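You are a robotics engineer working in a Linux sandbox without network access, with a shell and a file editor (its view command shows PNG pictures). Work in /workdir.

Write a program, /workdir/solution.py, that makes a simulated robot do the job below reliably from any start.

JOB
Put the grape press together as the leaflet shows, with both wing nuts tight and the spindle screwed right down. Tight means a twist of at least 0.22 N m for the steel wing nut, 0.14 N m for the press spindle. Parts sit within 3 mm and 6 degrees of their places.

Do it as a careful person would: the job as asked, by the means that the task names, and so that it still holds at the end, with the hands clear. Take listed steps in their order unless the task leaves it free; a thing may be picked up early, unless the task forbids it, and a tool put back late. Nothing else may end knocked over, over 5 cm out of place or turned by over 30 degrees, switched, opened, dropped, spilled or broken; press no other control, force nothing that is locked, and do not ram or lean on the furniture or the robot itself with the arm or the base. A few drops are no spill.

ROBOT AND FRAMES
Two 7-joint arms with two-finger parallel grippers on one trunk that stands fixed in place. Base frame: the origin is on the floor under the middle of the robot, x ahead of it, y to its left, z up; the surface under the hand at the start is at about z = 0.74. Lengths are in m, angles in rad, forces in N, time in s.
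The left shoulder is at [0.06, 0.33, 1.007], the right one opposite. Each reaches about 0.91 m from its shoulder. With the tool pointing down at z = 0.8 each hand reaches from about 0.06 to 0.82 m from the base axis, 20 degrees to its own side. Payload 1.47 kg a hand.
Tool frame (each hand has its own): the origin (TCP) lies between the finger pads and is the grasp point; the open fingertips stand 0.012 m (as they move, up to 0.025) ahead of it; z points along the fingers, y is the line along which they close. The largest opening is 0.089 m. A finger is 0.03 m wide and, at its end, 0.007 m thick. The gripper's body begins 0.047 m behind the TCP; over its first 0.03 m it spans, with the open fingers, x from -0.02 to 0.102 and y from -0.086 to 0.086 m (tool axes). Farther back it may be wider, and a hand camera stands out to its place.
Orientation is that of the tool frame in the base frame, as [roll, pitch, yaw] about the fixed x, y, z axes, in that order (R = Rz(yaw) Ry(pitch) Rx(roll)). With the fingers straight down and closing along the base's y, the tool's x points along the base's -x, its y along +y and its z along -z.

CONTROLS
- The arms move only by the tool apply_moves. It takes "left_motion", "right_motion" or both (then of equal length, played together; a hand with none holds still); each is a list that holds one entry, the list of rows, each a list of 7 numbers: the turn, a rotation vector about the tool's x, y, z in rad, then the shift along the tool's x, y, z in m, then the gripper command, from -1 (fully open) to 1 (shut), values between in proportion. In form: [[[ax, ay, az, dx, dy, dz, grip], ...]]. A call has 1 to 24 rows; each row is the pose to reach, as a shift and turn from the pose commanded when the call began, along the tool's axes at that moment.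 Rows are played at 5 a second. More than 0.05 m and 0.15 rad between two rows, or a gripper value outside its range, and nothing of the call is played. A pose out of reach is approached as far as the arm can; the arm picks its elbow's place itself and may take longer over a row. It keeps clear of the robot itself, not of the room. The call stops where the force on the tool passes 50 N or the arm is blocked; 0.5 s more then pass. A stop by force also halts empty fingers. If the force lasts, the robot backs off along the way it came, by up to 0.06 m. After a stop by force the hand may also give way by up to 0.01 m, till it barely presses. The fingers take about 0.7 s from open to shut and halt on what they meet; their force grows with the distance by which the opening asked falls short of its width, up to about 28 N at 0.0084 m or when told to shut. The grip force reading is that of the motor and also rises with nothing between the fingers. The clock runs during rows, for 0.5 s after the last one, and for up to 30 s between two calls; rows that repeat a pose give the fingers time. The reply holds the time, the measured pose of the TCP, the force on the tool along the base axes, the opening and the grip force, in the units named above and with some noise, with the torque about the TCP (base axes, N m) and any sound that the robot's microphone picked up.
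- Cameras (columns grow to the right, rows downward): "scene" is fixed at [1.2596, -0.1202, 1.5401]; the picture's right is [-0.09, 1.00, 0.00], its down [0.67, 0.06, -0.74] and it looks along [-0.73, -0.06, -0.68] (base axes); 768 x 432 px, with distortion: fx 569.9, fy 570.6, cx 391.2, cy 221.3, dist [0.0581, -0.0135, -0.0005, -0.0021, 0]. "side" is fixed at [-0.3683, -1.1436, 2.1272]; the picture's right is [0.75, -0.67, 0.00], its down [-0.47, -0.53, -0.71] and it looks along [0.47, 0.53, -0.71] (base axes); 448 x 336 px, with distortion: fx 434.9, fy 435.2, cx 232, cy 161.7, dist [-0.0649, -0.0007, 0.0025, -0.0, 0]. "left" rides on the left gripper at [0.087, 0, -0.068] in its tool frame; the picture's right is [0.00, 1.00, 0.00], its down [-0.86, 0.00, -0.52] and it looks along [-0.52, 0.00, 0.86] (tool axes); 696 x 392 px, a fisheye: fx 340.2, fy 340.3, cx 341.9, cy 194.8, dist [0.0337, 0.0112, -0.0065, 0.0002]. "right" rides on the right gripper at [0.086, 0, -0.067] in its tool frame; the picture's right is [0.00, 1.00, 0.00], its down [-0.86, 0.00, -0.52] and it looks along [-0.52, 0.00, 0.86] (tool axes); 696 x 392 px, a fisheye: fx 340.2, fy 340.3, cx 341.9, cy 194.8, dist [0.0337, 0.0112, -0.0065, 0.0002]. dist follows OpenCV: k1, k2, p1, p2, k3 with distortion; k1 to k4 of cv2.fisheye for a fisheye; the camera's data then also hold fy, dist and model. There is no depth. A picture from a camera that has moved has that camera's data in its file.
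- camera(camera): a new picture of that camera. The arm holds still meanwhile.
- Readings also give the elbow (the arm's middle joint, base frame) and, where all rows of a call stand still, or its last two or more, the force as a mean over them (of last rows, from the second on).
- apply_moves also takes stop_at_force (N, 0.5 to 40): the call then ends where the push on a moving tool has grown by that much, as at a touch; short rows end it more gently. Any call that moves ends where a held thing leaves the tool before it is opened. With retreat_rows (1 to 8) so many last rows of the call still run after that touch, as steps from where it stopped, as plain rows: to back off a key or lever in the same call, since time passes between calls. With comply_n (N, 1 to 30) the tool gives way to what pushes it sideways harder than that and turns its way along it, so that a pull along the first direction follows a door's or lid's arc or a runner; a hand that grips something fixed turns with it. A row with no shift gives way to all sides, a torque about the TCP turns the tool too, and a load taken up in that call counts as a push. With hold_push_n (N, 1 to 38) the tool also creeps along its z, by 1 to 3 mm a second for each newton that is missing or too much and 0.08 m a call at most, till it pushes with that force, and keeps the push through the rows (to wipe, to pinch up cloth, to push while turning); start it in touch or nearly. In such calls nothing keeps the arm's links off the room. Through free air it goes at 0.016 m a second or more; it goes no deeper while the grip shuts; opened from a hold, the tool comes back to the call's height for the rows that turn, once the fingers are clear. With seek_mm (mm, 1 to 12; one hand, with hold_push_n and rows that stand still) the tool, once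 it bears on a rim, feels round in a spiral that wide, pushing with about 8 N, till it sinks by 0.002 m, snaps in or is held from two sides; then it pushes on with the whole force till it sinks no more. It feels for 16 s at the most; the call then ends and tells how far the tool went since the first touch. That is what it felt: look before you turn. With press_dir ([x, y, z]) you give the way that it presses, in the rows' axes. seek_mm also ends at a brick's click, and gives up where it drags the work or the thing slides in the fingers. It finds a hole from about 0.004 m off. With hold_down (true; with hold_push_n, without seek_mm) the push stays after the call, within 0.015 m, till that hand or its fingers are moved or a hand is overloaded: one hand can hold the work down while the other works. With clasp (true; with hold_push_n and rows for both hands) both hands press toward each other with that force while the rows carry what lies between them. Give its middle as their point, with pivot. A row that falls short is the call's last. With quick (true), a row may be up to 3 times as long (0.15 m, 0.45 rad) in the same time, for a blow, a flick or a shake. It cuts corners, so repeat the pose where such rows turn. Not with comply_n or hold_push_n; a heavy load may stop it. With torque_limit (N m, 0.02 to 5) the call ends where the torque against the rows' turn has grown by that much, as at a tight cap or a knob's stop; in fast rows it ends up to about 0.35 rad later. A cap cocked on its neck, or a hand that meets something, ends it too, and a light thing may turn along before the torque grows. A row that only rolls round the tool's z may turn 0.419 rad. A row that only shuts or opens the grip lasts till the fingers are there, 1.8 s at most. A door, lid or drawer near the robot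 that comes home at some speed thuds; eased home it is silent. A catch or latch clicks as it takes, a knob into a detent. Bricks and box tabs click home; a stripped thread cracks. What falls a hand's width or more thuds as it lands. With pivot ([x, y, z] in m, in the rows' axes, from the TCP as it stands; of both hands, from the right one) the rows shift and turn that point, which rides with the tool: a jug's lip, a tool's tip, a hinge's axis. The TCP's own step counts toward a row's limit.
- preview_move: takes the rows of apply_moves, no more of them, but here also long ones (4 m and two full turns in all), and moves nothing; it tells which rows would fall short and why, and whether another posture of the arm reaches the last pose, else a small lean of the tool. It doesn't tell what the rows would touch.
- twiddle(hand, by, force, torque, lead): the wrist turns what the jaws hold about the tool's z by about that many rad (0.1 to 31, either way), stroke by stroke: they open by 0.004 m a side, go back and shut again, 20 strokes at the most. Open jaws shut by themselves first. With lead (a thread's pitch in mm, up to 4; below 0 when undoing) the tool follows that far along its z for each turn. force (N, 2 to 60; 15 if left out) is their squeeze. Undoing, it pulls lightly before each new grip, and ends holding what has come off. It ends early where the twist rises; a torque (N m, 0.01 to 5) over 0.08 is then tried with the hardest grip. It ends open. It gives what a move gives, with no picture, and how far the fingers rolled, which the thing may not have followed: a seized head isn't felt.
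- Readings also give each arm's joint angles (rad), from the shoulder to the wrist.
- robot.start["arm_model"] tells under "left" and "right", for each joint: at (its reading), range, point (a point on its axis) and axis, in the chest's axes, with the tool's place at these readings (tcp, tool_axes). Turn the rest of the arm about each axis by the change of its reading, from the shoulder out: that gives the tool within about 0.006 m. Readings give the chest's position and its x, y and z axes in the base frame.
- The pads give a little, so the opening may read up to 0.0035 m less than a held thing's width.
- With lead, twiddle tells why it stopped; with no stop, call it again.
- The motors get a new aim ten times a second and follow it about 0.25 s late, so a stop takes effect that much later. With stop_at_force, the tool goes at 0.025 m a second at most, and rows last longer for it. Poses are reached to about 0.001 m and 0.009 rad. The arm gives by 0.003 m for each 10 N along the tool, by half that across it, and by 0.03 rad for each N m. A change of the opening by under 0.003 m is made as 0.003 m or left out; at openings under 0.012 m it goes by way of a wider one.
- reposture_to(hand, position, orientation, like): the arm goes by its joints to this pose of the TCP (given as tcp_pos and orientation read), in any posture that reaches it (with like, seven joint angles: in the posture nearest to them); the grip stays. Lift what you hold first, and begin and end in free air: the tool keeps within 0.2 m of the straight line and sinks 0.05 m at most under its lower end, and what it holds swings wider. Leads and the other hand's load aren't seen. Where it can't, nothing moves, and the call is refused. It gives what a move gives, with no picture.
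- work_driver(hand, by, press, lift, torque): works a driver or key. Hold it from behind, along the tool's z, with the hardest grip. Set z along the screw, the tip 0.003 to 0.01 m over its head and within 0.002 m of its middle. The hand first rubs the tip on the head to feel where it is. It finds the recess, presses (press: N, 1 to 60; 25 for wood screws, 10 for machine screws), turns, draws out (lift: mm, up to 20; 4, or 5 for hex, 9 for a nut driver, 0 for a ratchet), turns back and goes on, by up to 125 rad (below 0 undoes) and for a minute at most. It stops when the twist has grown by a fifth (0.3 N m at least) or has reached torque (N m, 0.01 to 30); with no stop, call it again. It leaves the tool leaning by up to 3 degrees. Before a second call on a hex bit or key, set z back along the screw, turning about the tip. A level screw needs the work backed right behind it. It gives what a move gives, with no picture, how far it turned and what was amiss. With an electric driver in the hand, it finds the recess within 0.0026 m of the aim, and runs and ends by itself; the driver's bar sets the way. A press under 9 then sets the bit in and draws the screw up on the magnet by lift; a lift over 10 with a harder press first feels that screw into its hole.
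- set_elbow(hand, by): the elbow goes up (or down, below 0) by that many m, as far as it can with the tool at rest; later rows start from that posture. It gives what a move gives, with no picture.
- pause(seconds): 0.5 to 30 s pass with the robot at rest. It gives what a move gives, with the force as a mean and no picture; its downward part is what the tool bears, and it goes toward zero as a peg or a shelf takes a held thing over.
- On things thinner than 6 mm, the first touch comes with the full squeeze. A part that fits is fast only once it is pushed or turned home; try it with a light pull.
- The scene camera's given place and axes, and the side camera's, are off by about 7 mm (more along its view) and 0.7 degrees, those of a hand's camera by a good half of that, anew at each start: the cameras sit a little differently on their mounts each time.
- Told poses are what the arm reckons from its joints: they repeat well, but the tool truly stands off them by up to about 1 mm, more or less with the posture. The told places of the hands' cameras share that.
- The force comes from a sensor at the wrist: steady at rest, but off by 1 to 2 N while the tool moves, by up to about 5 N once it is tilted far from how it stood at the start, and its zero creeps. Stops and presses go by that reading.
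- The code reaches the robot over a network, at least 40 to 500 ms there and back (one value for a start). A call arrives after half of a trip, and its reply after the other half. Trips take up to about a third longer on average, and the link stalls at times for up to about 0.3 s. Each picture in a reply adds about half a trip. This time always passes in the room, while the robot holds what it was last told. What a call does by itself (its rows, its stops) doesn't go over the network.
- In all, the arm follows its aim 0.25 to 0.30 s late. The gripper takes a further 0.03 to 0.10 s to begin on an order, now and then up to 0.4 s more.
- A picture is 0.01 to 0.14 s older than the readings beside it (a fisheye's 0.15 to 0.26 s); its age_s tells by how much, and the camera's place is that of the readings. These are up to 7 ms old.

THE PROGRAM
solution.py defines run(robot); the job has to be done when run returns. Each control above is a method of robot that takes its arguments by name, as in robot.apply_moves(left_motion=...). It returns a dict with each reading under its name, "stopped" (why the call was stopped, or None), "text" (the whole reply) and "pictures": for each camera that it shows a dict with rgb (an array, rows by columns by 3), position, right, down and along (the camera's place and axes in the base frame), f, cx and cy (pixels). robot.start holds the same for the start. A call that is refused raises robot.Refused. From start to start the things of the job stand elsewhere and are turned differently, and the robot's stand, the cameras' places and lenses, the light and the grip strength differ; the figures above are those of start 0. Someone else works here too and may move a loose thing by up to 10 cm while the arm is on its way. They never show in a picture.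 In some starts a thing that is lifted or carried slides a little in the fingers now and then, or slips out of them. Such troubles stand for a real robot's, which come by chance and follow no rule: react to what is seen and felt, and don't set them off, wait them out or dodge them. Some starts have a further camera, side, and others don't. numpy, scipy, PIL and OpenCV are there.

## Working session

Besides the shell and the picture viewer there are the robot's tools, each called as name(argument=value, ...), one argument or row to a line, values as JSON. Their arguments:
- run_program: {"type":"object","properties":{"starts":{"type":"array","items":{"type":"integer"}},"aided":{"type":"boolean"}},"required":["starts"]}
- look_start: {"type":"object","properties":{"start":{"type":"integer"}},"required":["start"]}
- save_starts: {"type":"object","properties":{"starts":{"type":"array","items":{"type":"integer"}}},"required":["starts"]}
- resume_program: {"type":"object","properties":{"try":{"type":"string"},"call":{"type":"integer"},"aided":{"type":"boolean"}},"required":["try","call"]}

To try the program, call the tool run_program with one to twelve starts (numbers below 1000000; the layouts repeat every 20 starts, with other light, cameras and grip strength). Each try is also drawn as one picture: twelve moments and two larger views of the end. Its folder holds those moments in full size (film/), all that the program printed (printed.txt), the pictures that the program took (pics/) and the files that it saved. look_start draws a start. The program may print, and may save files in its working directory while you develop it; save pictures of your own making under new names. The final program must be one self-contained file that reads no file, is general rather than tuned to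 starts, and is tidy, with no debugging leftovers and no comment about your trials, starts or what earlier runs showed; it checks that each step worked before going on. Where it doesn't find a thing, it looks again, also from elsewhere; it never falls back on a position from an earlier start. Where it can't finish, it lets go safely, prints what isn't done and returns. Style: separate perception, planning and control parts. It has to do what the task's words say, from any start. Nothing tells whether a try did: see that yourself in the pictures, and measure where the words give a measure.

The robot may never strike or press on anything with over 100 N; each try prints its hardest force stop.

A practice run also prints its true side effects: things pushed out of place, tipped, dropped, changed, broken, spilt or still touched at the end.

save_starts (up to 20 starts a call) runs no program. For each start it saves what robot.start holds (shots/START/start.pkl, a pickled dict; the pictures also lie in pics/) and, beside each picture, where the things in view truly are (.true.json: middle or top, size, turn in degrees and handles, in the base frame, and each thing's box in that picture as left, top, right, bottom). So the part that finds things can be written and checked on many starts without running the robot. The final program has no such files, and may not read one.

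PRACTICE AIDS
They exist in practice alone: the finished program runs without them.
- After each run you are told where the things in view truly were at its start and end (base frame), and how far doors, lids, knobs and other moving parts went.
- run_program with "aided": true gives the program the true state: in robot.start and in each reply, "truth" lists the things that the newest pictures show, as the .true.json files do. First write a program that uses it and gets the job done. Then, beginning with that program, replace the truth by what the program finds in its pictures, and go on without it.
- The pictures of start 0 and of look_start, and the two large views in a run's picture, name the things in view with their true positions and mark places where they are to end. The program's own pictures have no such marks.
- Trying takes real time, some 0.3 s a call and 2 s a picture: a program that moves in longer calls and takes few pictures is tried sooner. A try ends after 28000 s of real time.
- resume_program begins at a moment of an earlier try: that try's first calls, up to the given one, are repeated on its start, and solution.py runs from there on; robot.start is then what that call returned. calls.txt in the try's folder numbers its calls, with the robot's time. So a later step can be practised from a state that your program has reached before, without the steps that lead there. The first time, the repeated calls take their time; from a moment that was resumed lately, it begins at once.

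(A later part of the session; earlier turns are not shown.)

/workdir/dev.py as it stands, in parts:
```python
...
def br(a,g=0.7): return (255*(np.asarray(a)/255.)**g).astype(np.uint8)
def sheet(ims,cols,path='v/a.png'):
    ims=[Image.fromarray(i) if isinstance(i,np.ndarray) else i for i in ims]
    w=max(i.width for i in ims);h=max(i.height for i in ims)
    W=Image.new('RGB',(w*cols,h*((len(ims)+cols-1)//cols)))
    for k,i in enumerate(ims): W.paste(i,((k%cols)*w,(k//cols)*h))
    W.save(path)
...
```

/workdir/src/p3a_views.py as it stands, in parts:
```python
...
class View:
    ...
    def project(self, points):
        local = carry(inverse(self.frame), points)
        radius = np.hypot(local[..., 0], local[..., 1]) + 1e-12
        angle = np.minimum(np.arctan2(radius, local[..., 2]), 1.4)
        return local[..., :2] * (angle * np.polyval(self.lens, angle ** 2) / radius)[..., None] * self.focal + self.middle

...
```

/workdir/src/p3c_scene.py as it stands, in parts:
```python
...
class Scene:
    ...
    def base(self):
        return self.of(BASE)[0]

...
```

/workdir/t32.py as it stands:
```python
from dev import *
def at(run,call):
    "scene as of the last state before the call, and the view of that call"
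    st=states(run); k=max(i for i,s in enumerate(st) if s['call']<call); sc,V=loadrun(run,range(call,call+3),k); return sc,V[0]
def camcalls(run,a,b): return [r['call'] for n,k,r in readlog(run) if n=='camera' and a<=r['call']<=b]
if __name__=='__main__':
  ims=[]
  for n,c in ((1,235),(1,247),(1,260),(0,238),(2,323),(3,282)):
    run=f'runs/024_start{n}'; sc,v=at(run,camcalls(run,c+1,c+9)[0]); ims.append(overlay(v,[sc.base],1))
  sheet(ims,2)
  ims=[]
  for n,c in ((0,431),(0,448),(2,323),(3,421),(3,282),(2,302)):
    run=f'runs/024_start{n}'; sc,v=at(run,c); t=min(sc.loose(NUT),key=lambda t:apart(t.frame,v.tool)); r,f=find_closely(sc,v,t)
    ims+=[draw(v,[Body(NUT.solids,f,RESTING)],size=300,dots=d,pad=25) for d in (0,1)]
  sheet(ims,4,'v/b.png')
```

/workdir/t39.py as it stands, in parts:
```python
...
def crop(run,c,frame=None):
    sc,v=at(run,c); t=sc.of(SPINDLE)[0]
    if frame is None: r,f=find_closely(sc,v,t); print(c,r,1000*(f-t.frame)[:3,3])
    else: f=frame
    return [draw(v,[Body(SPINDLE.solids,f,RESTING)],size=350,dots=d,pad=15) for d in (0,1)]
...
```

run_program(
  starts=[43,45,48,52,56,58],
)

```text
start 43: the program ran to its end; ended at 2862 s after 1003 calls; force stops 0; side effects: none; picture: runs/032_start43/film.png
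truly, at the start (base frame, m): oak stave middle [0.417, 0.081, 0.796], turned -90.0 degrees; oak stave middle [0.417, 0.033, 0.796], turned -90.0 degrees; oak stave middle [0.417, -0.015, 0.796], turned -90.0 degrees; oak stave middle [0.477, 0.081, 0.796], turned -90.0 degrees; oak stave middle [0.477, 0.033, 0.796], turned -90.0 degrees; oak stave middle [0.477, -0.015, 0.796], turned -90.0 degrees; oak stave middle [0.393, -0.439, 0.796], turned -89.0 degrees; oak stave middle [0.394, -0.487, 0.796], turned -89.0 degrees; oak stave middle [0.395, -0.535, 0.796], turned -89.0 degrees; oak stave middle [0.453, -0.437, 0.796], turned -89.0 degrees; oak stave middle [0.454, -0.485, 0.796], turned -89.0 degrees; oak stave middle [0.455, -0.533, 0.796], turned -89.0 degrees; pressing plate middle [0.501, 0.22, 0.773], turned 14.0 degrees; basket hoop middle [0.661, 0.138, 0.748], turned -98.0 degrees; press yoke middle [0.367, -0.197, 0.751], turned 91.0 degrees; brass collar middle [0.333, -0.502, 0.755], turned 121.0 degrees
truly, at the end (base frame, m): oak stave middle [0.566, -0.159, 0.812], turned 135.0 degrees; oak stave middle [0.469, -0.185, 0.812], turned 75.0 degrees; oak stave middle [0.484, -0.159, 0.812], turned -135.0 degrees; oak stave middle [0.581, -0.185, 0.812], turned 105.0 degrees; oak stave middle [0.51, -0.256, 0.812], turned -14.0 degrees; oak stave middle [0.51, -0.144, 0.812], turned 15.0 degrees; oak stave middle [0.566, -0.241, 0.812], turned -135.0 degrees; oak stave middle [0.54, -0.144, 0.812], turned 165.0 degrees; oak stave middle [0.581, -0.215, 0.812], turned 76.0 degrees; oak stave middle [0.484, -0.241, 0.812], turned 136.0 degrees; oak stave middle [0.54, -0.256, 0.812], turned 15.0 degrees; oak stave middle [0.469, -0.216,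 0.812], turned 105.0 degrees; pressing plate middle [0.524, -0.202, 0.803], turned 13.0 degrees; basket hoop middle [0.525, -0.201, 0.849], turned 131.0 degrees; press yoke middle [0.525, -0.2, 0.891], turned 90.0 degrees; brass collar middle [0.525, -0.307, 0.865], turned 157.0 degrees
Trouble: the stave slipped out of the fingers
Trouble: the collar slipped out of the fingers
Trouble: the fingers did not get hold of the stave
Trouble: the collar is not where it was
Trouble: the collar is not where it was
Trouble: the stave is caught
Trouble: the stave is caught
Trouble: the stave is not where it was
Trouble: the stave is caught
Trouble: the fingers did not get hold of the stave
Trouble: the stave is caught
Trouble: the fingers did not get hold of the stave
Trouble: the fingers did not get hold of the stave
Trouble: the fingers did not get hold of the stave
Trouble: the fingers did not get hold of the stave
Trouble: the stave does not go into its place
Trouble: the stave is not where it was
Trouble: the stave is not where it was
The press is put together.

start 45: the program ran to its end; ended at 1381 s after 494 calls; force stops 0; side effects: none; picture: runs/032_start45/film.png
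truly, at the start (base frame, m): oak stave middle [0.438, 0.226, 0.796], turned -90.0 degrees; oak stave middle [0.438, 0.178, 0.796], turned -90.0 degrees; oak stave middle [0.438, 0.13, 0.796], turned -90.0 degrees; oak stave middle [0.498, 0.226, 0.796], turned -90.0 degrees; oak stave middle [0.498, 0.178, 0.796], turned -90.0 degrees; oak stave middle [0.498, 0.13, 0.796], turned -90.0 degrees; oak stave middle [0.469, -0.286, 0.796], turned -86.0 degrees; oak stave middle [0.472, -0.334, 0.796], turned -86.0 degrees; oak stave middle [0.475, -0.382, 0.796], turned -86.0 degrees; oak stave middle [0.529, -0.283, 0.796], turned -86.0 degrees; oak stave middle [0.532, -0.331, 0.796], turned -86.0 degrees; oak stave middle [0.535, -0.378, 0.796], turned -86.0 degrees; pressing plate middle [0.856, 0.233, 0.773], turned -13.0 degrees; basket hoop middle [0.66, 0.207, 0.748], turned -92.0 degrees; press yoke middle [0.448, -0.082, 0.751], turned -97.0 degrees; brass collar middle [0.602, -0.321, 0.755], turned 47.0 degrees
truly, at the end (base frame, m): oak stave middle [0.681, -0.035, 0.812], turned -75.0 degrees; oak stave middle [0.584, -0.091, 0.812], turned 135.0 degrees; oak stave middle [0.681, -0.065, 0.812], turned -105.0 degrees; oak stave middle [0.61, -0.106, 0.812], turned 165.0 degrees; oak stave middle [0.569, -0.065, 0.812], turned -76.0 degrees; oak stave middle [0.666, -0.091, 0.812], turned -135.0 degrees; oak stave middle [0.584, -0.009, 0.812], turned -135.0 degrees; oak stave middle [0.666, -0.009, 0.812], turned -44.0 degrees; oak stave middle [0.64, -0.106, 0.812], turned 16.0 degrees; oak stave middle [0.569, -0.035, 0.812], turned -105.0 degrees; oak stave middle [0.64, 0.006, 0.812], turned -14.0 degrees; oak stave middle [0.639, -0.029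, 0.794], turned 42.0 degrees; pressing plate middle [0.625, -0.05, 0.803], turned -25.0 degrees; basket hoop middle [0.625, -0.05, 0.849], turned -119.0 degrees; press yoke middle [0.625, -0.05, 0.891], turned -90.0 degrees; brass collar middle [0.625, -0.156, 0.865], turned 93.0 degrees
Trouble: the stave slipped out of the fingers
Trouble: the stave slipped out of the fingers
Trouble: the fingers did not get hold of the stave
Trouble: the stave is caught
Trouble: the fingers did not get hold of the stave
Trouble: the fingers did not get hold of the stave
Trouble: the stave is caught
Trouble: the collar slipped out of the fingers
The press is put together.

start 48: the program ran to its end; ended at 1532 s after 480 calls; force stops 0; side effects: none; picture: runs/032_start48/film.png
truly, at the start (base frame, m): oak stave middle [0.341, 0.125, 0.796], turned -94.0 degrees; oak stave middle [0.338, 0.077, 0.796], turned -94.0 degrees; oak stave middle [0.334, 0.029, 0.796], turned -94.0 degrees; oak stave middle [0.401, 0.121, 0.796], turned -94.0 degrees; oak stave middle [0.398, 0.073, 0.796], turned -94.0 degrees; oak stave middle [0.394, 0.025, 0.796], turned -94.0 degrees; oak stave middle [0.361, -0.346, 0.796], turned -88.0 degrees; oak stave middle [0.362, -0.394, 0.796], turned -88.0 degrees; oak stave middle [0.364, -0.442, 0.796], turned -88.0 degrees; oak stave middle [0.421, -0.344, 0.796], turned -88.0 degrees; oak stave middle [0.422, -0.392, 0.796], turned -88.0 degrees; oak stave middle [0.424, -0.44, 0.796], turned -88.0 degrees; pressing plate middle [0.434, 0.31, 0.773], turned -131.0 degrees; basket hoop middle [0.527, 0.078, 0.748], turned -102.0 degrees; press yoke middle [0.282, -0.196, 0.751], turned -91.0 degrees; brass collar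 middle [0.476, -0.41, 0.755], turned 172.0 degrees
truly, at the end (base frame, m): oak stave middle [0.531, 0.268, 0.782], turned 172.0 degrees; oak stave middle [0.49, -0.094, 0.812], turned 164.0 degrees; oak stave middle [0.549, -0.349, 0.782], turned -174.0 degrees; oak stave middle [0.516, -0.191, 0.812], turned -135.0 degrees; oak stave middle [0.49, -0.206, 0.812], turned -165.0 degrees; oak stave middle [0.576, -0.346, 0.782], turned -173.0 degrees; oak stave middle [0.46, -0.206, 0.812], turned -15.0 degrees; oak stave middle [0.419, -0.135, 0.812], turned 75.0 degrees; oak stave middle [0.46, -0.094, 0.812], turned 15.0 degrees; oak stave middle [0.496, -0.146, 0.799], turned -170.0 degrees; oak stave middle [0.434, -0.191, 0.812], turned -45.0 degrees; oak stave middle [0.434, -0.109, 0.812], turned 46.0 degrees; pressing plate middle [0.474, -0.15, 0.803], turned -167.0 degrees; basket hoop middle [0.527, 0.078, 0.748], turned -102.0 degrees; press yoke middle [0.282, -0.196, 0.751], turned -91.0 degrees; brass collar middle [0.476, -0.41, 0.755], turned 172.0 degrees
Trouble: the stave slipped out of the fingers
Trouble: the stave is caught
Trouble: the stave is caught
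Trouble: the stave is caught
Trouble: the stave is caught
Trouble: the stave is caught
Trouble: the fingers did not get hold of the stave
Trouble: the stave is not where it was
Trouble: the stave is caught
Trouble: the stave is caught
Trouble: the stave is caught
Trouble: the stave is caught
Giving up: the stave could not be fitted
Not done: 5 x stave, 1 x hoop, 2 x collar, 1 x yoke

start 52: the program ran to its end; ended at 804 s after 312 calls; force stops 0; side effects: none; picture: runs/032_start52/film.png
truly, at the start (base frame, m): oak stave middle [0.399, 0.269, 0.796], turned -88.0 degrees; oak stave middle [0.4, 0.221, 0.796], turned -88.0 degrees; oak stave middle [0.402, 0.173, 0.796], turned -88.0 degrees; oak stave middle [0.458, 0.271, 0.796], turned -88.0 degrees; oak stave middle [0.46, 0.223, 0.796], turned -88.0 degrees; oak stave middle [0.462, 0.175, 0.796], turned -88.0 degrees; oak stave middle [0.373, -0.26, 0.796], turned -105.0 degrees; oak stave middle [0.36, -0.307, 0.796], turned -105.0 degrees; oak stave middle [0.348, -0.353, 0.796], turned -105.0 degrees; oak stave middle [0.431, -0.276, 0.796], turned -105.0 degrees; oak stave middle [0.418, -0.322, 0.796], turned -105.0 degrees; oak stave middle [0.406, -0.369, 0.796], turned -105.0 degrees; pressing plate middle [0.516, 0.376, 0.773], turned -73.0 degrees; basket hoop middle [0.583, 0.189, 0.748], turned 9.0 degrees; press yoke middle [0.364, -0.018, 0.751], turned -92.0 degrees; brass collar middle [0.353, -0.178, 0.755], turned 10.0 degrees
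truly, at the end (base frame, m): oak stave middle [0.51, 0.006, 0.812], turned -165.0 degrees; oak stave middle [0.581, -0.065, 0.812], turned -106.0 degrees; oak stave middle [0.581, -0.035, 0.812], turned -75.0 degrees; oak stave middle [0.51, -0.106, 0.812], turned 165.0 degrees; oak stave middle [0.566, -0.091, 0.812], turned -135.0 degrees; oak stave middle [0.54, 0.006, 0.812], turned -15.0 degrees; oak stave middle [0.566, -0.009, 0.812], turned -45.0 degrees; oak stave middle [0.484, -0.009, 0.812], turned -135.0 degrees; oak stave middle [0.469, -0.065, 0.812], turned -75.0 degrees; oak stave middle [0.54, -0.106, 0.812], turned -165.0 degrees; oak stave middle [0.469, -0.035, 0.812], turned -104.0 degrees; oak stave middle [0.484, -0.091, 0.812], turned -45.0 degrees; pressing plate middle [0.526, -0.051, 0.803], turned -134.0 degrees; basket hoop middle [0.524, -0.051, 0.849], turned 11.0 degrees; press yoke middle [0.524, -0.051, 0.891], turned -90.0 degrees; brass collar middle [0.525, 0.056, 0.865], turned 31.0 degrees
Trouble: the plate is not where it was
Trouble: the stave slipped out of the fingers
Trouble: the stave is not seen in its place
The press is put together.

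start 56: the program ran to its end; ended at 838 s after 303 calls; force stops 0; side effects: none; picture: runs/032_start56/film.png
truly, at the start (base frame, m): oak stave middle [0.506, 0.116, 0.796], turned -86.0 degrees; oak stave middle [0.509, 0.068, 0.796], turned -86.0 degrees; oak stave middle [0.512, 0.02, 0.796], turned -86.0 degrees; oak stave middle [0.566, 0.12, 0.796], turned -86.0 degrees; oak stave middle [0.569, 0.072, 0.796], turned -86.0 degrees; oak stave middle [0.572, 0.024, 0.796], turned -86.0 degrees; oak stave middle [0.487, -0.355, 0.796], turned -56.0 degrees; oak stave middle [0.514, -0.395, 0.796], turned -56.0 degrees; oak stave middle [0.541, -0.435, 0.796], turned -56.0 degrees; oak stave middle [0.537, -0.322, 0.796], turned -56.0 degrees; oak stave middle [0.564, -0.361, 0.796], turned -56.0 degrees; oak stave middle [0.59, -0.401, 0.796], turned -56.0 degrees; pressing plate middle [0.524, 0.285, 0.773], turned 52.0 degrees; basket hoop middle [0.77, 0.21, 0.748], turned 55.0 degrees; press yoke middle [0.407, -0.164, 0.751], turned -96.0 degrees; brass collar middle [0.663, -0.398, 0.755], turned 15.0 degrees
truly, at the end (base frame, m): oak stave middle [0.59, -0.094, 0.812], turned 165.0 degrees; oak stave middle [0.56, -0.094, 0.812], turned -165.0 degrees; oak stave middle [0.519, -0.135, 0.812], turned -105.0 degrees; oak stave middle [0.616, -0.191, 0.812], turned -135.0 degrees; oak stave middle [0.56, -0.206, 0.812], turned 164.0 degrees; oak stave middle [0.534, -0.191, 0.812], turned 134.0 degrees; oak stave middle [0.59, -0.206, 0.812], turned 15.0 degrees; oak stave middle [0.616, -0.109, 0.812], turned -44.0 degrees; oak stave middle [0.631, -0.135, 0.812], turned 104.0 degrees; oak stave middle [0.519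, -0.165, 0.812], turned 105.0 degrees; oak stave middle [0.534, -0.109, 0.812], turned -135.0 degrees; oak stave middle [0.631, -0.165, 0.812], turned 74.0 degrees; pressing plate middle [0.575, -0.15, 0.803], turned -44.0 degrees; basket hoop middle [0.575, -0.151, 0.849], turned 38.0 degrees; press yoke middle [0.574, -0.15, 0.891], turned -90.0 degrees; brass collar middle [0.576, -0.256, 0.865], turned 38.0 degrees
Trouble: the stave slipped out of the fingers
The press is put together.

start 58: the program ran to its end; ended at 1965 s after 753 calls; force stops 0; side effects: none; picture: runs/032_start58/film.png
truly, at the start (base frame, m): oak stave middle [0.468, 0.283, 0.796], turned -105.0 degrees; oak stave middle [0.455, 0.236, 0.796], turned -105.0 degrees; oak stave middle [0.443, 0.19, 0.796], turned -105.0 degrees; oak stave middle [0.526, 0.267, 0.796], turned -105.0 degrees; oak stave middle [0.513, 0.221, 0.796], turned -105.0 degrees; oak stave middle [0.501, 0.175, 0.796], turned -105.0 degrees; oak stave middle [0.517, -0.189, 0.796], turned -101.0 degrees; oak stave middle [0.508, -0.236, 0.796], turned -101.0 degrees; oak stave middle [0.499, -0.283, 0.796], turned -101.0 degrees; oak stave middle [0.576, -0.2, 0.796], turned -101.0 degrees; oak stave middle [0.567, -0.247, 0.796], turned -101.0 degrees; oak stave middle [0.558, -0.294, 0.796], turned -101.0 degrees; pressing plate middle [0.645, 0.485, 0.773], turned 59.0 degrees; basket hoop middle [0.682, 0.246, 0.748], turned -87.0 degrees; press yoke middle [0.437, -0.008, 0.751], turned -87.0 degrees; brass collar middle [0.752, -0.342, 0.755], turned 91.0 degrees
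truly, at the end (base frame, m): oak stave middle [0.573, 0.449, 0.745], turned -170.0 degrees; oak stave middle [0.64, -0.056, 0.812], turned -166.0 degrees; oak stave middle [0.681, -0.015, 0.812], turned -105.0 degrees; oak stave middle [0.64, 0.056, 0.812], turned 165.0 degrees; oak stave middle [0.61, 0.056, 0.812], turned -165.0 degrees; oak stave middle [0.666, -0.041, 0.812], turned -135.0 degrees; oak stave middle [0.61, -0.056, 0.812], turned -16.0 degrees; oak stave middle [0.681, 0.015, 0.812], turned -75.0 degrees; oak stave middle [0.569, -0.015, 0.812], turned -75.0 degrees; oak stave middle [0.634, 0.212, 0.782], turned 179.0 degrees; oak stave middle [0.621, 0.191, 0.782], turned -180.0 degrees; oak stave middle [0.685, 0.297, 0.782], turned 9.0 degrees; pressing plate middle [0.626, -0.001, 0.803], turned 14.0 degrees; basket hoop middle [0.572, 0.435, 0.748], turned -70.0 degrees; press yoke middle [0.437, -0.008, 0.751], turned -87.0 degrees; brass collar middle [0.752, -0.342, 0.755], turned 91.0 degrees
Trouble: the stave slipped out of the fingers
Trouble: the collar slipped out of the fingers
Trouble: the hoop slipped out of the fingers
Trouble: the stave is caught
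Trouble: the fingers did not get hold of the collar
Trouble: the stave is caught
Trouble: the stave does not go into its place
Trouble: the stave does not go into its place
Trouble: the stave does not go into its place
Trouble: the stave does not go into its place
Trouble: the stave does not go into its place
Trouble: the fingers did not get hold of the stave
Trouble: the fingers did not get hold of the stave
Trouble: the fingers did not get hold of the stave
Trouble: the fingers did not get hold of the stave
Trouble: the fingers did not get hold of the stave
Trouble: the stave does not go into its place
Trouble: the stave does not go into its place
Trouble: the stave does not go into its place
Trouble: the fingers did not get hold of the stave
Trouble: the stave does not go into its place
Trouble: the stave slipped out of the fingers
Giving up: the stave could not be fitted
Not done: 3 x stave, 1 x hoop, 2 x collar, 1 x yoke
```

```bash
cd /workdir; for n in 43 45 48 52 56 58; do echo "=== $n"; head -1 runs/032_start$n/notes.txt; grep -A14 "take yoke" runs/032_start$n/notes.txt | cut -c1-170 | grep -v "in hand\|pinch gap" | awk '!s[$0]++' | head -30; done
```

```text
=== 43
PLAN {'stave': 6, 'collar': True, 'yoke': 2, 'seek': False}
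  take yoke right grip 0 cost 2.2 rating 0.75 moved [0.528 1.097 0.   ] t 2838.6 j3 0.3 call 991
  [997] apply_moves stopped in row 12 (right hand): the force on the tool changed by as mu 
JAM gap 0.0153 [-0.6  1.5 -5.4] [-0.01 -0.06  0.06]
    seated? 0.67 [ 0.652 -0.936 -0.653] [-0.     0.007 -0.004]
END cpu 584 s, rss 546 MB
=== 45
PLAN {'stave': 7, 'collar': True, 'yoke': 2, 'seek': False}
  take yoke right grip 0 cost 0.2 rating 0.70 moved [ 0.046 -0.312  0.   ] t 1355.9 j3 0.7 call 482
  [488] apply_moves stopped in row 12 (right hand): the force on the tool changed by as mu 
JAM gap 0.0157 [ 3.  -2.  -4.9] [0.09 0.07 0.03]
    seated? 0.66 [0.271 0.359 0.02 ] [0.001 0.001 0.003]
END cpu 321 s, rss 527 MB
=== 48
PLAN {'stave': 11, 'collar': True, 'yoke': 2, 'seek': False}
=== 52
PLAN {'stave': 6, 'collar': False, 'yoke': 2, 'seek': False}
  take yoke left grip 0 cost 1.4 rating 0.77 moved [-0.27  -0.716  0.   ] t 782.0 j3 0.7 call 300
  [306] apply_moves stopped in row 10 (left hand): the force on the tool changed by as muc 
JAM gap 0.0199 [ 0.8  2.2 -5.9] [ 0.03  0.06 -0.04]
    seated? 0.67 [-0.287  0.666 -0.604] [-0.003 -0.005 -0.004]
END cpu 210 s, rss 524 MB
=== 56
PLAN {'stave': 7, 'collar': False, 'yoke': 2, 'seek': False}
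  take yoke right grip 0 cost 1.2 rating 0.70 moved [ 0.143 -0.636  0.   ] t 813.6 j3 0.5 call 291
  [297] apply_moves stopped in row 7 (right hand): the force on the tool changed by as muc 
JAM gap 0.0293 [ 0.   0.3 -5.1] [-0.03  0.04 -0.03]
    seated? 0.61 [-0.065  0.231  0.115] [-0.     0.003  0.002]
END cpu 205 s, rss 520 MB
=== 58
PLAN {'stave': 7, 'collar': True, 'yoke': 2, 'seek': False}
```

```bash
cd /workdir; sed -n '/DROP stave/,$p' runs/032_start45/notes.txt | grep -v "in hand\|  base \|apply_moves stopped in row.*force on the tool changed" | cut -c1-190 | head -90
```

```text
DROP stave at [ 0.657 -0.03   0.882] call 179
TROUBLE the stave slipped out of the fingers call 180 
  carrier base 0.43 [-0.362  0.075 -0.   ]
  located stave 0.56 [ 0.656 -0.03   0.789] up [-0.133  0.544  0.829] was [ 0.657 -0.03   0.882] t 492.1
    seated? 0.11 [0.618 0.681 2.143] [0.021 0.001 0.001]
  take stave right grip False cost 2.8 rating 0.56 moved [-0.466 -0.31   0.   ] t 516.0 j3 0.5 call 190
    pinch gap -0.0006 width 0.0000 [ 0.11 -0.12  0.29]
TROUBLE the fingers did not get hold of the stave call 192 
  carrier base 0.49 [-0.11   0.034 -0.   ]
  located stave 0.57 [ 0.668 -0.063  0.792] up [ 0.245 -0.898  0.366] was [ 0.655 -0.03   0.789] t 542.4
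    seated? 0.13 [-0.444 -0.357 24.191] [-0.009  0.007  0.029]
  take stave right grip False cost 2.2 rating 0.59 moved [-0.235 -0.362  0.   ] t 560.7 j3 0.7 call 203
    pinch gap 0.0006 width 0.0100 [0.22 0.11 0.06]
  carrier base 0.41 [ 0.306 -0.059 -0.   ]
  located stave 0.57 [ 0.668 -0.063  0.791] up [ 0.215 -0.908  0.359] was [ 0.668 -0.063  0.792] t 598.1
    seated? 0.12 [-0.324  0.284 17.937] [-0.     0.008 -0.011]
  take stave left grip False cost 1.2 rating 0.46 moved [0.578 0.726 0.   ] t 623.4 j3 0.4 call 221
    pinch gap 0.0003 width 0.0104 [-0.16 -0.95  0.95]
TROUBLE the stave is caught call 227 
  carrier base 0.49 [-0.294  0.125 -0.   ]
  located stave 0.57 [ 0.667 -0.062  0.788] up [-0.025  0.918  0.395] was [ 0.668 -0.063  0.791] t 658.3
    seated? 0.14 [ 1.126 -0.321 24.967] [-0.006 -0.004  0.018]
  take stave left grip False cost 3.2 rating 0.41 moved [-0.005  0.636 -0.   ] t 681.0 j3 0.6 call 240
    pinch gap 0.0002 width 0.0124 [ 0.5  -0.02  1.06]
  located stave 0.58 [0.8   0.243 0.74 ] up [0. 0. 1.] was [0.83 0.25 0.74] t 718.8
  take stave right grip False cost 4.8 rating 0.41 moved [18.598 12.958  0.   ] t 737.2 j3 0.6 call 259
    pinch gap 0.0219 width 0.0381 [0.3 0.1 0. ]
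TROUBLE the fingers did not get hold of the stave call 260 
  carrier base 0.46 [ 0.083 -0.194 -0.   ]
  located stave 0.52 [ 0.667 -0.061  0.794] up [0.08  0.997 0.004] was [ 0.685 -0.049  0.788] t 764.0
    seated? 0.13 [-0.961 -0.668 25.979] [-0.006  0.015 -0.074]
  take stave right grip False cost 5.2 rating 0.34 moved [ 4.68  -5.862  0.   ] t 782.9 j3 0.8 call 270
    pinch gap 0.0609 width 0.0388 [-0.1 -0.7  2. ]
TROUBLE the fingers did not get hold of the stave call 271 
  carrier base 0.48 [ 0.066  0.07  -0.   ]
  located stave 0.50 [0.641 0.006 0.77 ] up [ 0.001 -0.005  1.   ] was [ 0.672 -0.067  0.794] t 806.1
    seated? 0.13 [-0.072 -0.408 25.769] [-0.008  0.01   0.001]
  take stave right grip False cost 2.5 rating 0.50 moved [0.111 0.03  0.   ] t 819.2 j3 0.8 call 281
    pinch gap -0.0000 width 0.0112 [0.67 0.   0.52]
TROUBLE the stave is caught call 287 
  carrier base 0.43 [-0.669  0.321 -0.   ]
  located stave 0.51 [0.64  0.006 0.769] up [ 0.004 -0.005  1.   ] was [0.641 0.006 0.771] t 854.4
    seated? 0.11 [ 0.529  0.424 24.421] [-0.008 -0.004  0.059]
  take stave left grip False cost 3.5 rating 0.59 moved [0.046 0.041 0.   ] t 870.2 j3 0.2 call 300
    pinch gap -0.0005 width 0.0248 [-0.2   0.47  1.43]
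  located stave 0.50 [0.732 0.092 0.74 ] up [ 0. -0.  1.] was [0.73 0.09 0.74] t 914.2
  carrier rack 0.60 [-0.352 -0.457  0.   ]
  take stave right grip 0 cost 1.0 rating 0.52 moved [0. 0. 0.] t 927.3 j3 0.5 call 320
    pinch gap 0.0002 width 0.0100 [ 0.46 -0.3   0.52]
    lowered gap 0.0014 [ 0.2 -0.4  2.9]
    seated? 0.68 [-0.218  0.16   1.176] [-0.006 -0.001 -0.003]
  carrier rack 0.55 [-0.008 -0.199  0.   ]
  take stave right grip 0 cost 2.1 rating 0.49 moved [0. 0. 0.] t 952.5 j3 0.5 call 331
    pinch gap 0.0006 width 0.0100 [ 0.64 -0.49  0.32]
    lowered gap 0.0021 [-0.5 -0.5  3.9]
    seated? 0.50 [-0.137  0.116 -0.474] [ 0.001 -0.002  0.006]
  carrier rack 0.58 [ 0.008 -0.231 -0.   ]
  take stave right grip 0 cost 0.9 rating 0.44 moved [0. 0. 0.] t 978.8 j3 1.8 call 342
    pinch gap 0.0005 width 0.0100 [ 0.3  -0.37  0.7 ]
    lowered gap 0.0031 [ 0.3 -0.3  0.7]
    seated? 0.53 [-0.176 -0.38  -0.368] [-0.001 -0.001 -0.006]
  take stave left grip 1 cost 1.4 rating 0.76 moved [-0.617  0.057 -0.   ] t 1009.3 j3 0.2 call 355
    pinch gap 0.0001 width 0.0100 [-0.28  0.37  1.37]
    lowered gap 0.0011 [-0.2  0.1  3.2]
    seated? 0.45 [ 0.022  0.191 -0.051] [-0.001  0.001 -0.   ]
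  carrier rack 0.60 [ 0.136 -0.267  0.   ]
  take stave right grip 0 cost 0.8 rating 0.45 moved [0. 0. 0.] t 1040.9 j3 0.3 call 368
    pinch gap 0.0006 width 0.0100 [ 0.8  -0.26  0.45]
    lowered gap 0.0022 [1.  0.  1.3]
    seated? 0.53 [-0.146 -0.332  1.219] [ 0.001 -0.001 -0.02 ]
  take stave left grip 0 cost 1.4 rating 0.55 moved [ 0.691  0.844 -0.   ] t 1073.2 j3 0.6 call 382
    pinch gap 0.0010 width 0.0100 [-0.09  0.25  1.35]
    lowered gap 0.0005 [-0.5  0.2  2.8]
    seated? 0.58 [ 0.409 -1.195 -0.279] [-0.014  0.004 -0.04 ]
  take stave left grip 1 cost 2.0 rating 0.73 moved [-0.105  0.352 -0.   ] t 1097.4 j3 0.5 call 393
    pinch gap 0.0002 width 0.0100 [-0.17  0.3   1.46]
    lowered gap 0.0116 [-0.3  0.4  1.2]
  [400] apply_moves  {'the left tool went since the first touch': [-0.0008, 0.0004, -0.0008]}
    sought gap -0.0049 [-1.3   0.44  5.64]
    seated? 0.46 [ 0.069 -1.068  0.063] [-0.016 -0.    -0.018]
  take hoop left grip 0 cost 0.8 rating 0.61 moved [-0.672 -0.404  0.   ] t 1143.6 j3 0.2 call 405
    pinch gap -0.0004 width 0.0160 [-0.43 -0.08  1.86]
    lowered gap 0.0003 [ 0.   0.4 -1.6]
    seated? 0.69 [ 0.305  0.033 -0.358] [-0.     0.002 -0.   ]
  take collar right grip 0 cost 0.5 rating 0.68 moved [-0.835 -0.841  0.   ] t 1172.9 j3 0.2 call 418
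    pinch gap -0.0007 width 0.0216 [ 0.57 -0.26  0.66]
  [422] apply_moves stopped in row 1 (right hand): the held thing left the tool; the comma 
TROUBLE the collar slipped out of the fingers call 422 
  carrier rack 0.58 [-1.06   0.471  0.   ]
  located collar 0.60 [ 0.606 -0.308  0.751] up [-0.  1. -0.] was [ 0.602 -0.321  0.767] t 1199.2
```

```bash
cd /workdir; for d in runs/02[4-9]_* runs/03*_*; do [ -f $d/notes.txt ] || continue; n=$(grep -c "take stave" $d/notes.txt); s=$(grep -A1 "left the tool" $d/notes.txt | grep TROUBLE | awk '{print $3}' | tr '\n' ' '); echo "$d staves $n : $s"; done; grep -B3 -A3 "left the tool" runs/0[23]*/notes.txt | grep -A4 "TROUBLE the stave" | grep "located" | cut -c1-170
```

```text
runs/024_start0 staves 12 : 
runs/024_start1 staves 12 : 
runs/024_start2 staves 12 : wing 
runs/024_start3 staves 12 : 
runs/025_start12 staves 12 : spindle spindle 
runs/025_start13 staves 12 : yoke wrist 
runs/025_start14 staves 12 : 
runs/025_start15 staves 12 : 
runs/026_start16 staves 0 : 
runs/026_start17 staves 0 : 
runs/026_start18 staves 0 : 
runs/026_start19 staves 0 : spindle 
runs/027_start0 staves 0 : 
runs/027_start16 staves 0 : collar 
runs/027_start17 staves 0 : 
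runs/027_start2 staves 0 : 
runs/028_start100 staves 12 : 
runs/028_start101 staves 12 : 
runs/028_start102 staves 12 : wing 
runs/028_start103 staves 12 : 
runs/028_start104 staves 12 : 
runs/028_start105 staves 12 : collar 
runs/028_start106 staves 12 : 
runs/028_start107 staves 0 : 
runs/029_start121 staves 14 : collar yoke yoke yoke yoke yoke yoke 
runs/029_start127 staves 18 : wing 
runs/029_start128 staves 9 : hoop collar wing 
runs/029_start129 staves 2 : 
runs/029_start130 staves 18 : stave 
runs/029_start131 staves 15 : 
runs/029_start136 staves 16 : wing 
runs/029_start137 staves 14 : 
runs/030_start21 staves 13 : 
runs/030_start22 staves 12 : spindle 
runs/030_start29 staves 12 : 
runs/030_start33 staves 12 : plate 
runs/030_start34 staves 12 : yoke 
runs/030_start35 staves 13 : 
runs/031_start43 staves 17 : 
runs/031_start45 staves 16 : wing 
runs/031_start48 staves 14 : 
runs/031_start52 staves 15 : 
runs/031_start56 staves 14 : 
runs/031_start58 staves 14 : spindle 
runs/032_start43 staves 54 : 
runs/032_start45 staves 24 : stave collar 
runs/032_start48 staves 25 : 
runs/032_start52 staves 13 : 
runs/032_start56 staves 14 : 
runs/032_start58 staves 34 : hoop stave 
runs/029_start130/notes.txt-  located stave 0.57 [ 0.483 -0.051  0.745] up [ 0.022 -0.906  0.422] was [ 0.499 -0.133  0.892] t 881.6
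runs/032_start45/notes.txt-  located stave 0.45 [0.499 0.178 0.754] up [-0.003 -0.01   1.   ] was [0.508 0.167 0.858] t 327.2
```

```bash
cd /workdir; for n in 43 45 48 58; do echo "== $n"; grep -B4 "is caught" runs/032_start$n/notes.txt | cut -c1-175 | head -44; done
```

```text
== 43
  take stave right grip False cost 2.3 rating 0.57 moved [ 0.422 -0.14   0.   ] t 1042.2 j3 -0.4 call 363
    pinch gap 0.0001 width 0.0129 [ 0.48  0.23 -0.18]
  [366] apply_moves stopped in row 3 (right hand): the force on the tool changed by as muc 
  [367] apply_moves stopped in row 1 (right hand): the force on the tool changed by as muc 
TROUBLE the stave is caught call 369 
--
  take stave right grip False cost 1.3 rating 0.53 moved [ 0.336 -0.047 -0.   ] t 1091.1 j3 -0.4 call 378
    pinch gap -0.0001 width 0.0112 [-0.2   0.55 -0.11]
  [381] apply_moves stopped in row 2 (right hand): the force on the tool changed by as muc 
  [382] apply_moves stopped in row 2 (right hand): the force on the tool changed by as muc 
TROUBLE the stave is caught call 384 
--
  take stave right grip False cost 1.5 rating 0.65 moved [ 0.696 -0.094  0.   ] t 1297.7 j3 -0.3 call 437
    pinch gap -0.0010 width 0.0112 [-0.14  1.19 -0.02]
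  [440] apply_moves stopped in row 2 (right hand): the force on the tool changed by as muc 
  [441] apply_moves stopped in row 1 (right hand): the force on the tool changed by as muc 
TROUBLE the stave is caught call 443 
--
  take stave right grip False cost 2.6 rating 0.56 moved [ 0.194 -0.259  0.   ] t 1395.5 j3 -0.1 call 466
    pinch gap -0.0007 width 0.0112 [ 0.2   0.82 -0.12]
  [469] apply_moves stopped in row 2 (right hand): the force on the tool changed by as muc 
  [470] apply_moves stopped in row 1 (right hand): the force on the tool changed by as muc 
TROUBLE the stave is caught call 472 
== 45
  take stave left grip False cost 1.2 rating 0.46 moved [0.578 0.726 0.   ] t 623.4 j3 0.4 call 221
    pinch gap 0.0003 width 0.0104 [-0.16 -0.95  0.95]
  [224] apply_moves stopped in row 2 (left hand): the force on the tool changed by as much 
  [225] apply_moves stopped in row 2 (left hand): the force on the tool changed by as much 
TROUBLE the stave is caught call 227 
--
  take stave right grip False cost 2.5 rating 0.50 moved [0.111 0.03  0.   ] t 819.2 j3 0.8 call 281
    pinch gap -0.0000 width 0.0112 [0.67 0.   0.52]
  [284] apply_moves stopped in row 2 (right hand): the force on the tool changed by as muc 
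  [285] apply_moves stopped in row 2 (right hand): the force on the tool changed by as muc 
TROUBLE the stave is caught call 287 
== 48
  take stave left grip False cost 2.3 rating 0.65 moved [0.127 0.877 0.   ] t 664.3 j3 0.6 call 226
    pinch gap 0.0002 width 0.0121 [-0.76 -1.16  0.14]
  [229] apply_moves stopped in row 2 (left hand): the force on the tool changed by as much 
  [230] apply_moves stopped in row 4 (left hand): the force on the tool changed by as much 
TROUBLE the stave is caught call 232 
--
  take stave right grip False cost 1.3 rating 0.54 moved [0.173 0.683 0.   ] t 800.6 j3 0.7 call 266
    pinch gap 0.0003 width 0.0109 [-0.25 -0.47  0.6 ]
  [269] apply_moves stopped in row 2 (right hand): the force on the tool changed by as muc 
  [270] apply_moves stopped in row 2 (right hand): the force on the tool changed by as muc 
TROUBLE the stave is caught call 272 
--
  take stave left grip False cost 2.0 rating 0.73 moved [-0.705  0.873  0.   ] t 890.6 j3 0.6 call 292
    pinch gap -0.0000 width 0.0109 [ 0.19 -0.48  0.26]
  [295] apply_moves stopped in row 2 (left hand): the force on the tool changed by as much 
  [296] apply_moves stopped in row 2 (left hand): the force on the tool changed by as much 
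TROUBLE the stave is caught call 298 
--
  take stave right grip False cost 1.7 rating 0.47 moved [-0.16  -0.096  0.   ] t 951.3 j3 0.5 call 311
    pinch gap -0.0003 width 0.0109 [-0.32 -0.8   0.6 ]
  [314] apply_moves stopped in row 2 (right hand): the force on the tool changed by as muc 
  [315] apply_moves stopped in row 2 (right hand): the force on the tool changed by as muc 
TROUBLE the stave is caught call 317 
--
  take stave left grip False cost 2.1 rating 0.47 moved [-0.678  1.184  0.   ] t 1012.1 j3 0.6 call 330
    pinch gap -0.0006 width 0.0109 [ 0.63 -0.78 -0.16]
  [333] apply_moves stopped in row 2 (left hand): the force on the tool changed by as much 
  [334] apply_moves stopped in row 5 (left hand): the force on the tool changed by as much 
TROUBLE the stave is caught call 336 
--
  take stave left grip False cost 1.2 rating 0.51 moved [0.119 0.065 0.   ] t 1294.2 j3 0.7 call 407
    pinch gap 0.0003 width 0.0109 [-0.21 -0.49  0.34]
  [410] apply_moves stopped in row 2 (left hand): the force on the tool changed by as much 
  [411] apply_moves stopped in row 2 (left hand): the force on the tool changed by as much 
TROUBLE the stave is caught call 413 
--
  take stave right grip False cost 1.3 rating 0.55 moved [ 0.24  -0.277  0.   ] t 1382.2 j3 0.5 call 432
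    pinch gap -0.0002 width 0.0109 [0.27 1.17 0.18]
  [435] apply_moves stopped in row 2 (right hand): the force on the tool changed by as muc 
  [436] apply_moves stopped in row 2 (right hand): the force on the tool changed by as muc 
TROUBLE the stave is caught call 438 
--
  take stave right grip False cost 2.4 rating 0.54 moved [-0.234  0.048  0.   ] t 1425.2 j3 0.5 call 447
    pinch gap 0.0001 width 0.0113 [ 0.32 -0.63  0.59]
== 58
  take stave right grip False cost 2.5 rating 0.53 moved [-0.913  1.292  0.   ] t 865.7 j3 0.5 call 316
    pinch gap 0.0003 width 0.0112 [ 0.8   0.2  -0.11]
  [319] apply_moves stopped in row 2 (right hand): the force on the tool changed by as muc 
  [320] apply_moves stopped in row 2 (right hand): the force on the tool changed by as muc 
TROUBLE the stave is caught call 322 
--
  take stave right grip False cost 2.4 rating 0.48 moved [-0.172 -1.394  0.   ] t 984.4 j3 0.5 call 353
    pinch gap 0.0006 width 0.0104 [-0.93  1.49 -0.3 ]
  [356] apply_moves stopped in row 2 (right hand): the force on the tool changed by as muc 
  [357] apply_moves stopped in row 5 (right hand): the force on the tool changed by as muc 
TROUBLE the stave is caught call 359 
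```

```bash
cd /workdir; cat > t65.py <<'EOF'
from t32 import *
run='runs/032_start45'; ims=[]
for c in (183,185,187,195,199,213,231,235,263,275,293,403):
    k=camcalls(run,c,c+9)[0]; sc,v=at(run,k); p=v.project(sc.base.middle-Z*0.02); x,y=p.astype(int)
    im=Image.fromarray(br(v.rgb)).crop((x-130,y-120,x+130,y+120)).resize((360,332),Image.BICUBIC); ImageDraw.Draw(im).text((4,4),str(k),fill=(255,255,0)); ims.append(im)
sheet(ims,4)
EOF
python3 t65.py
```

```text
(no output)
```

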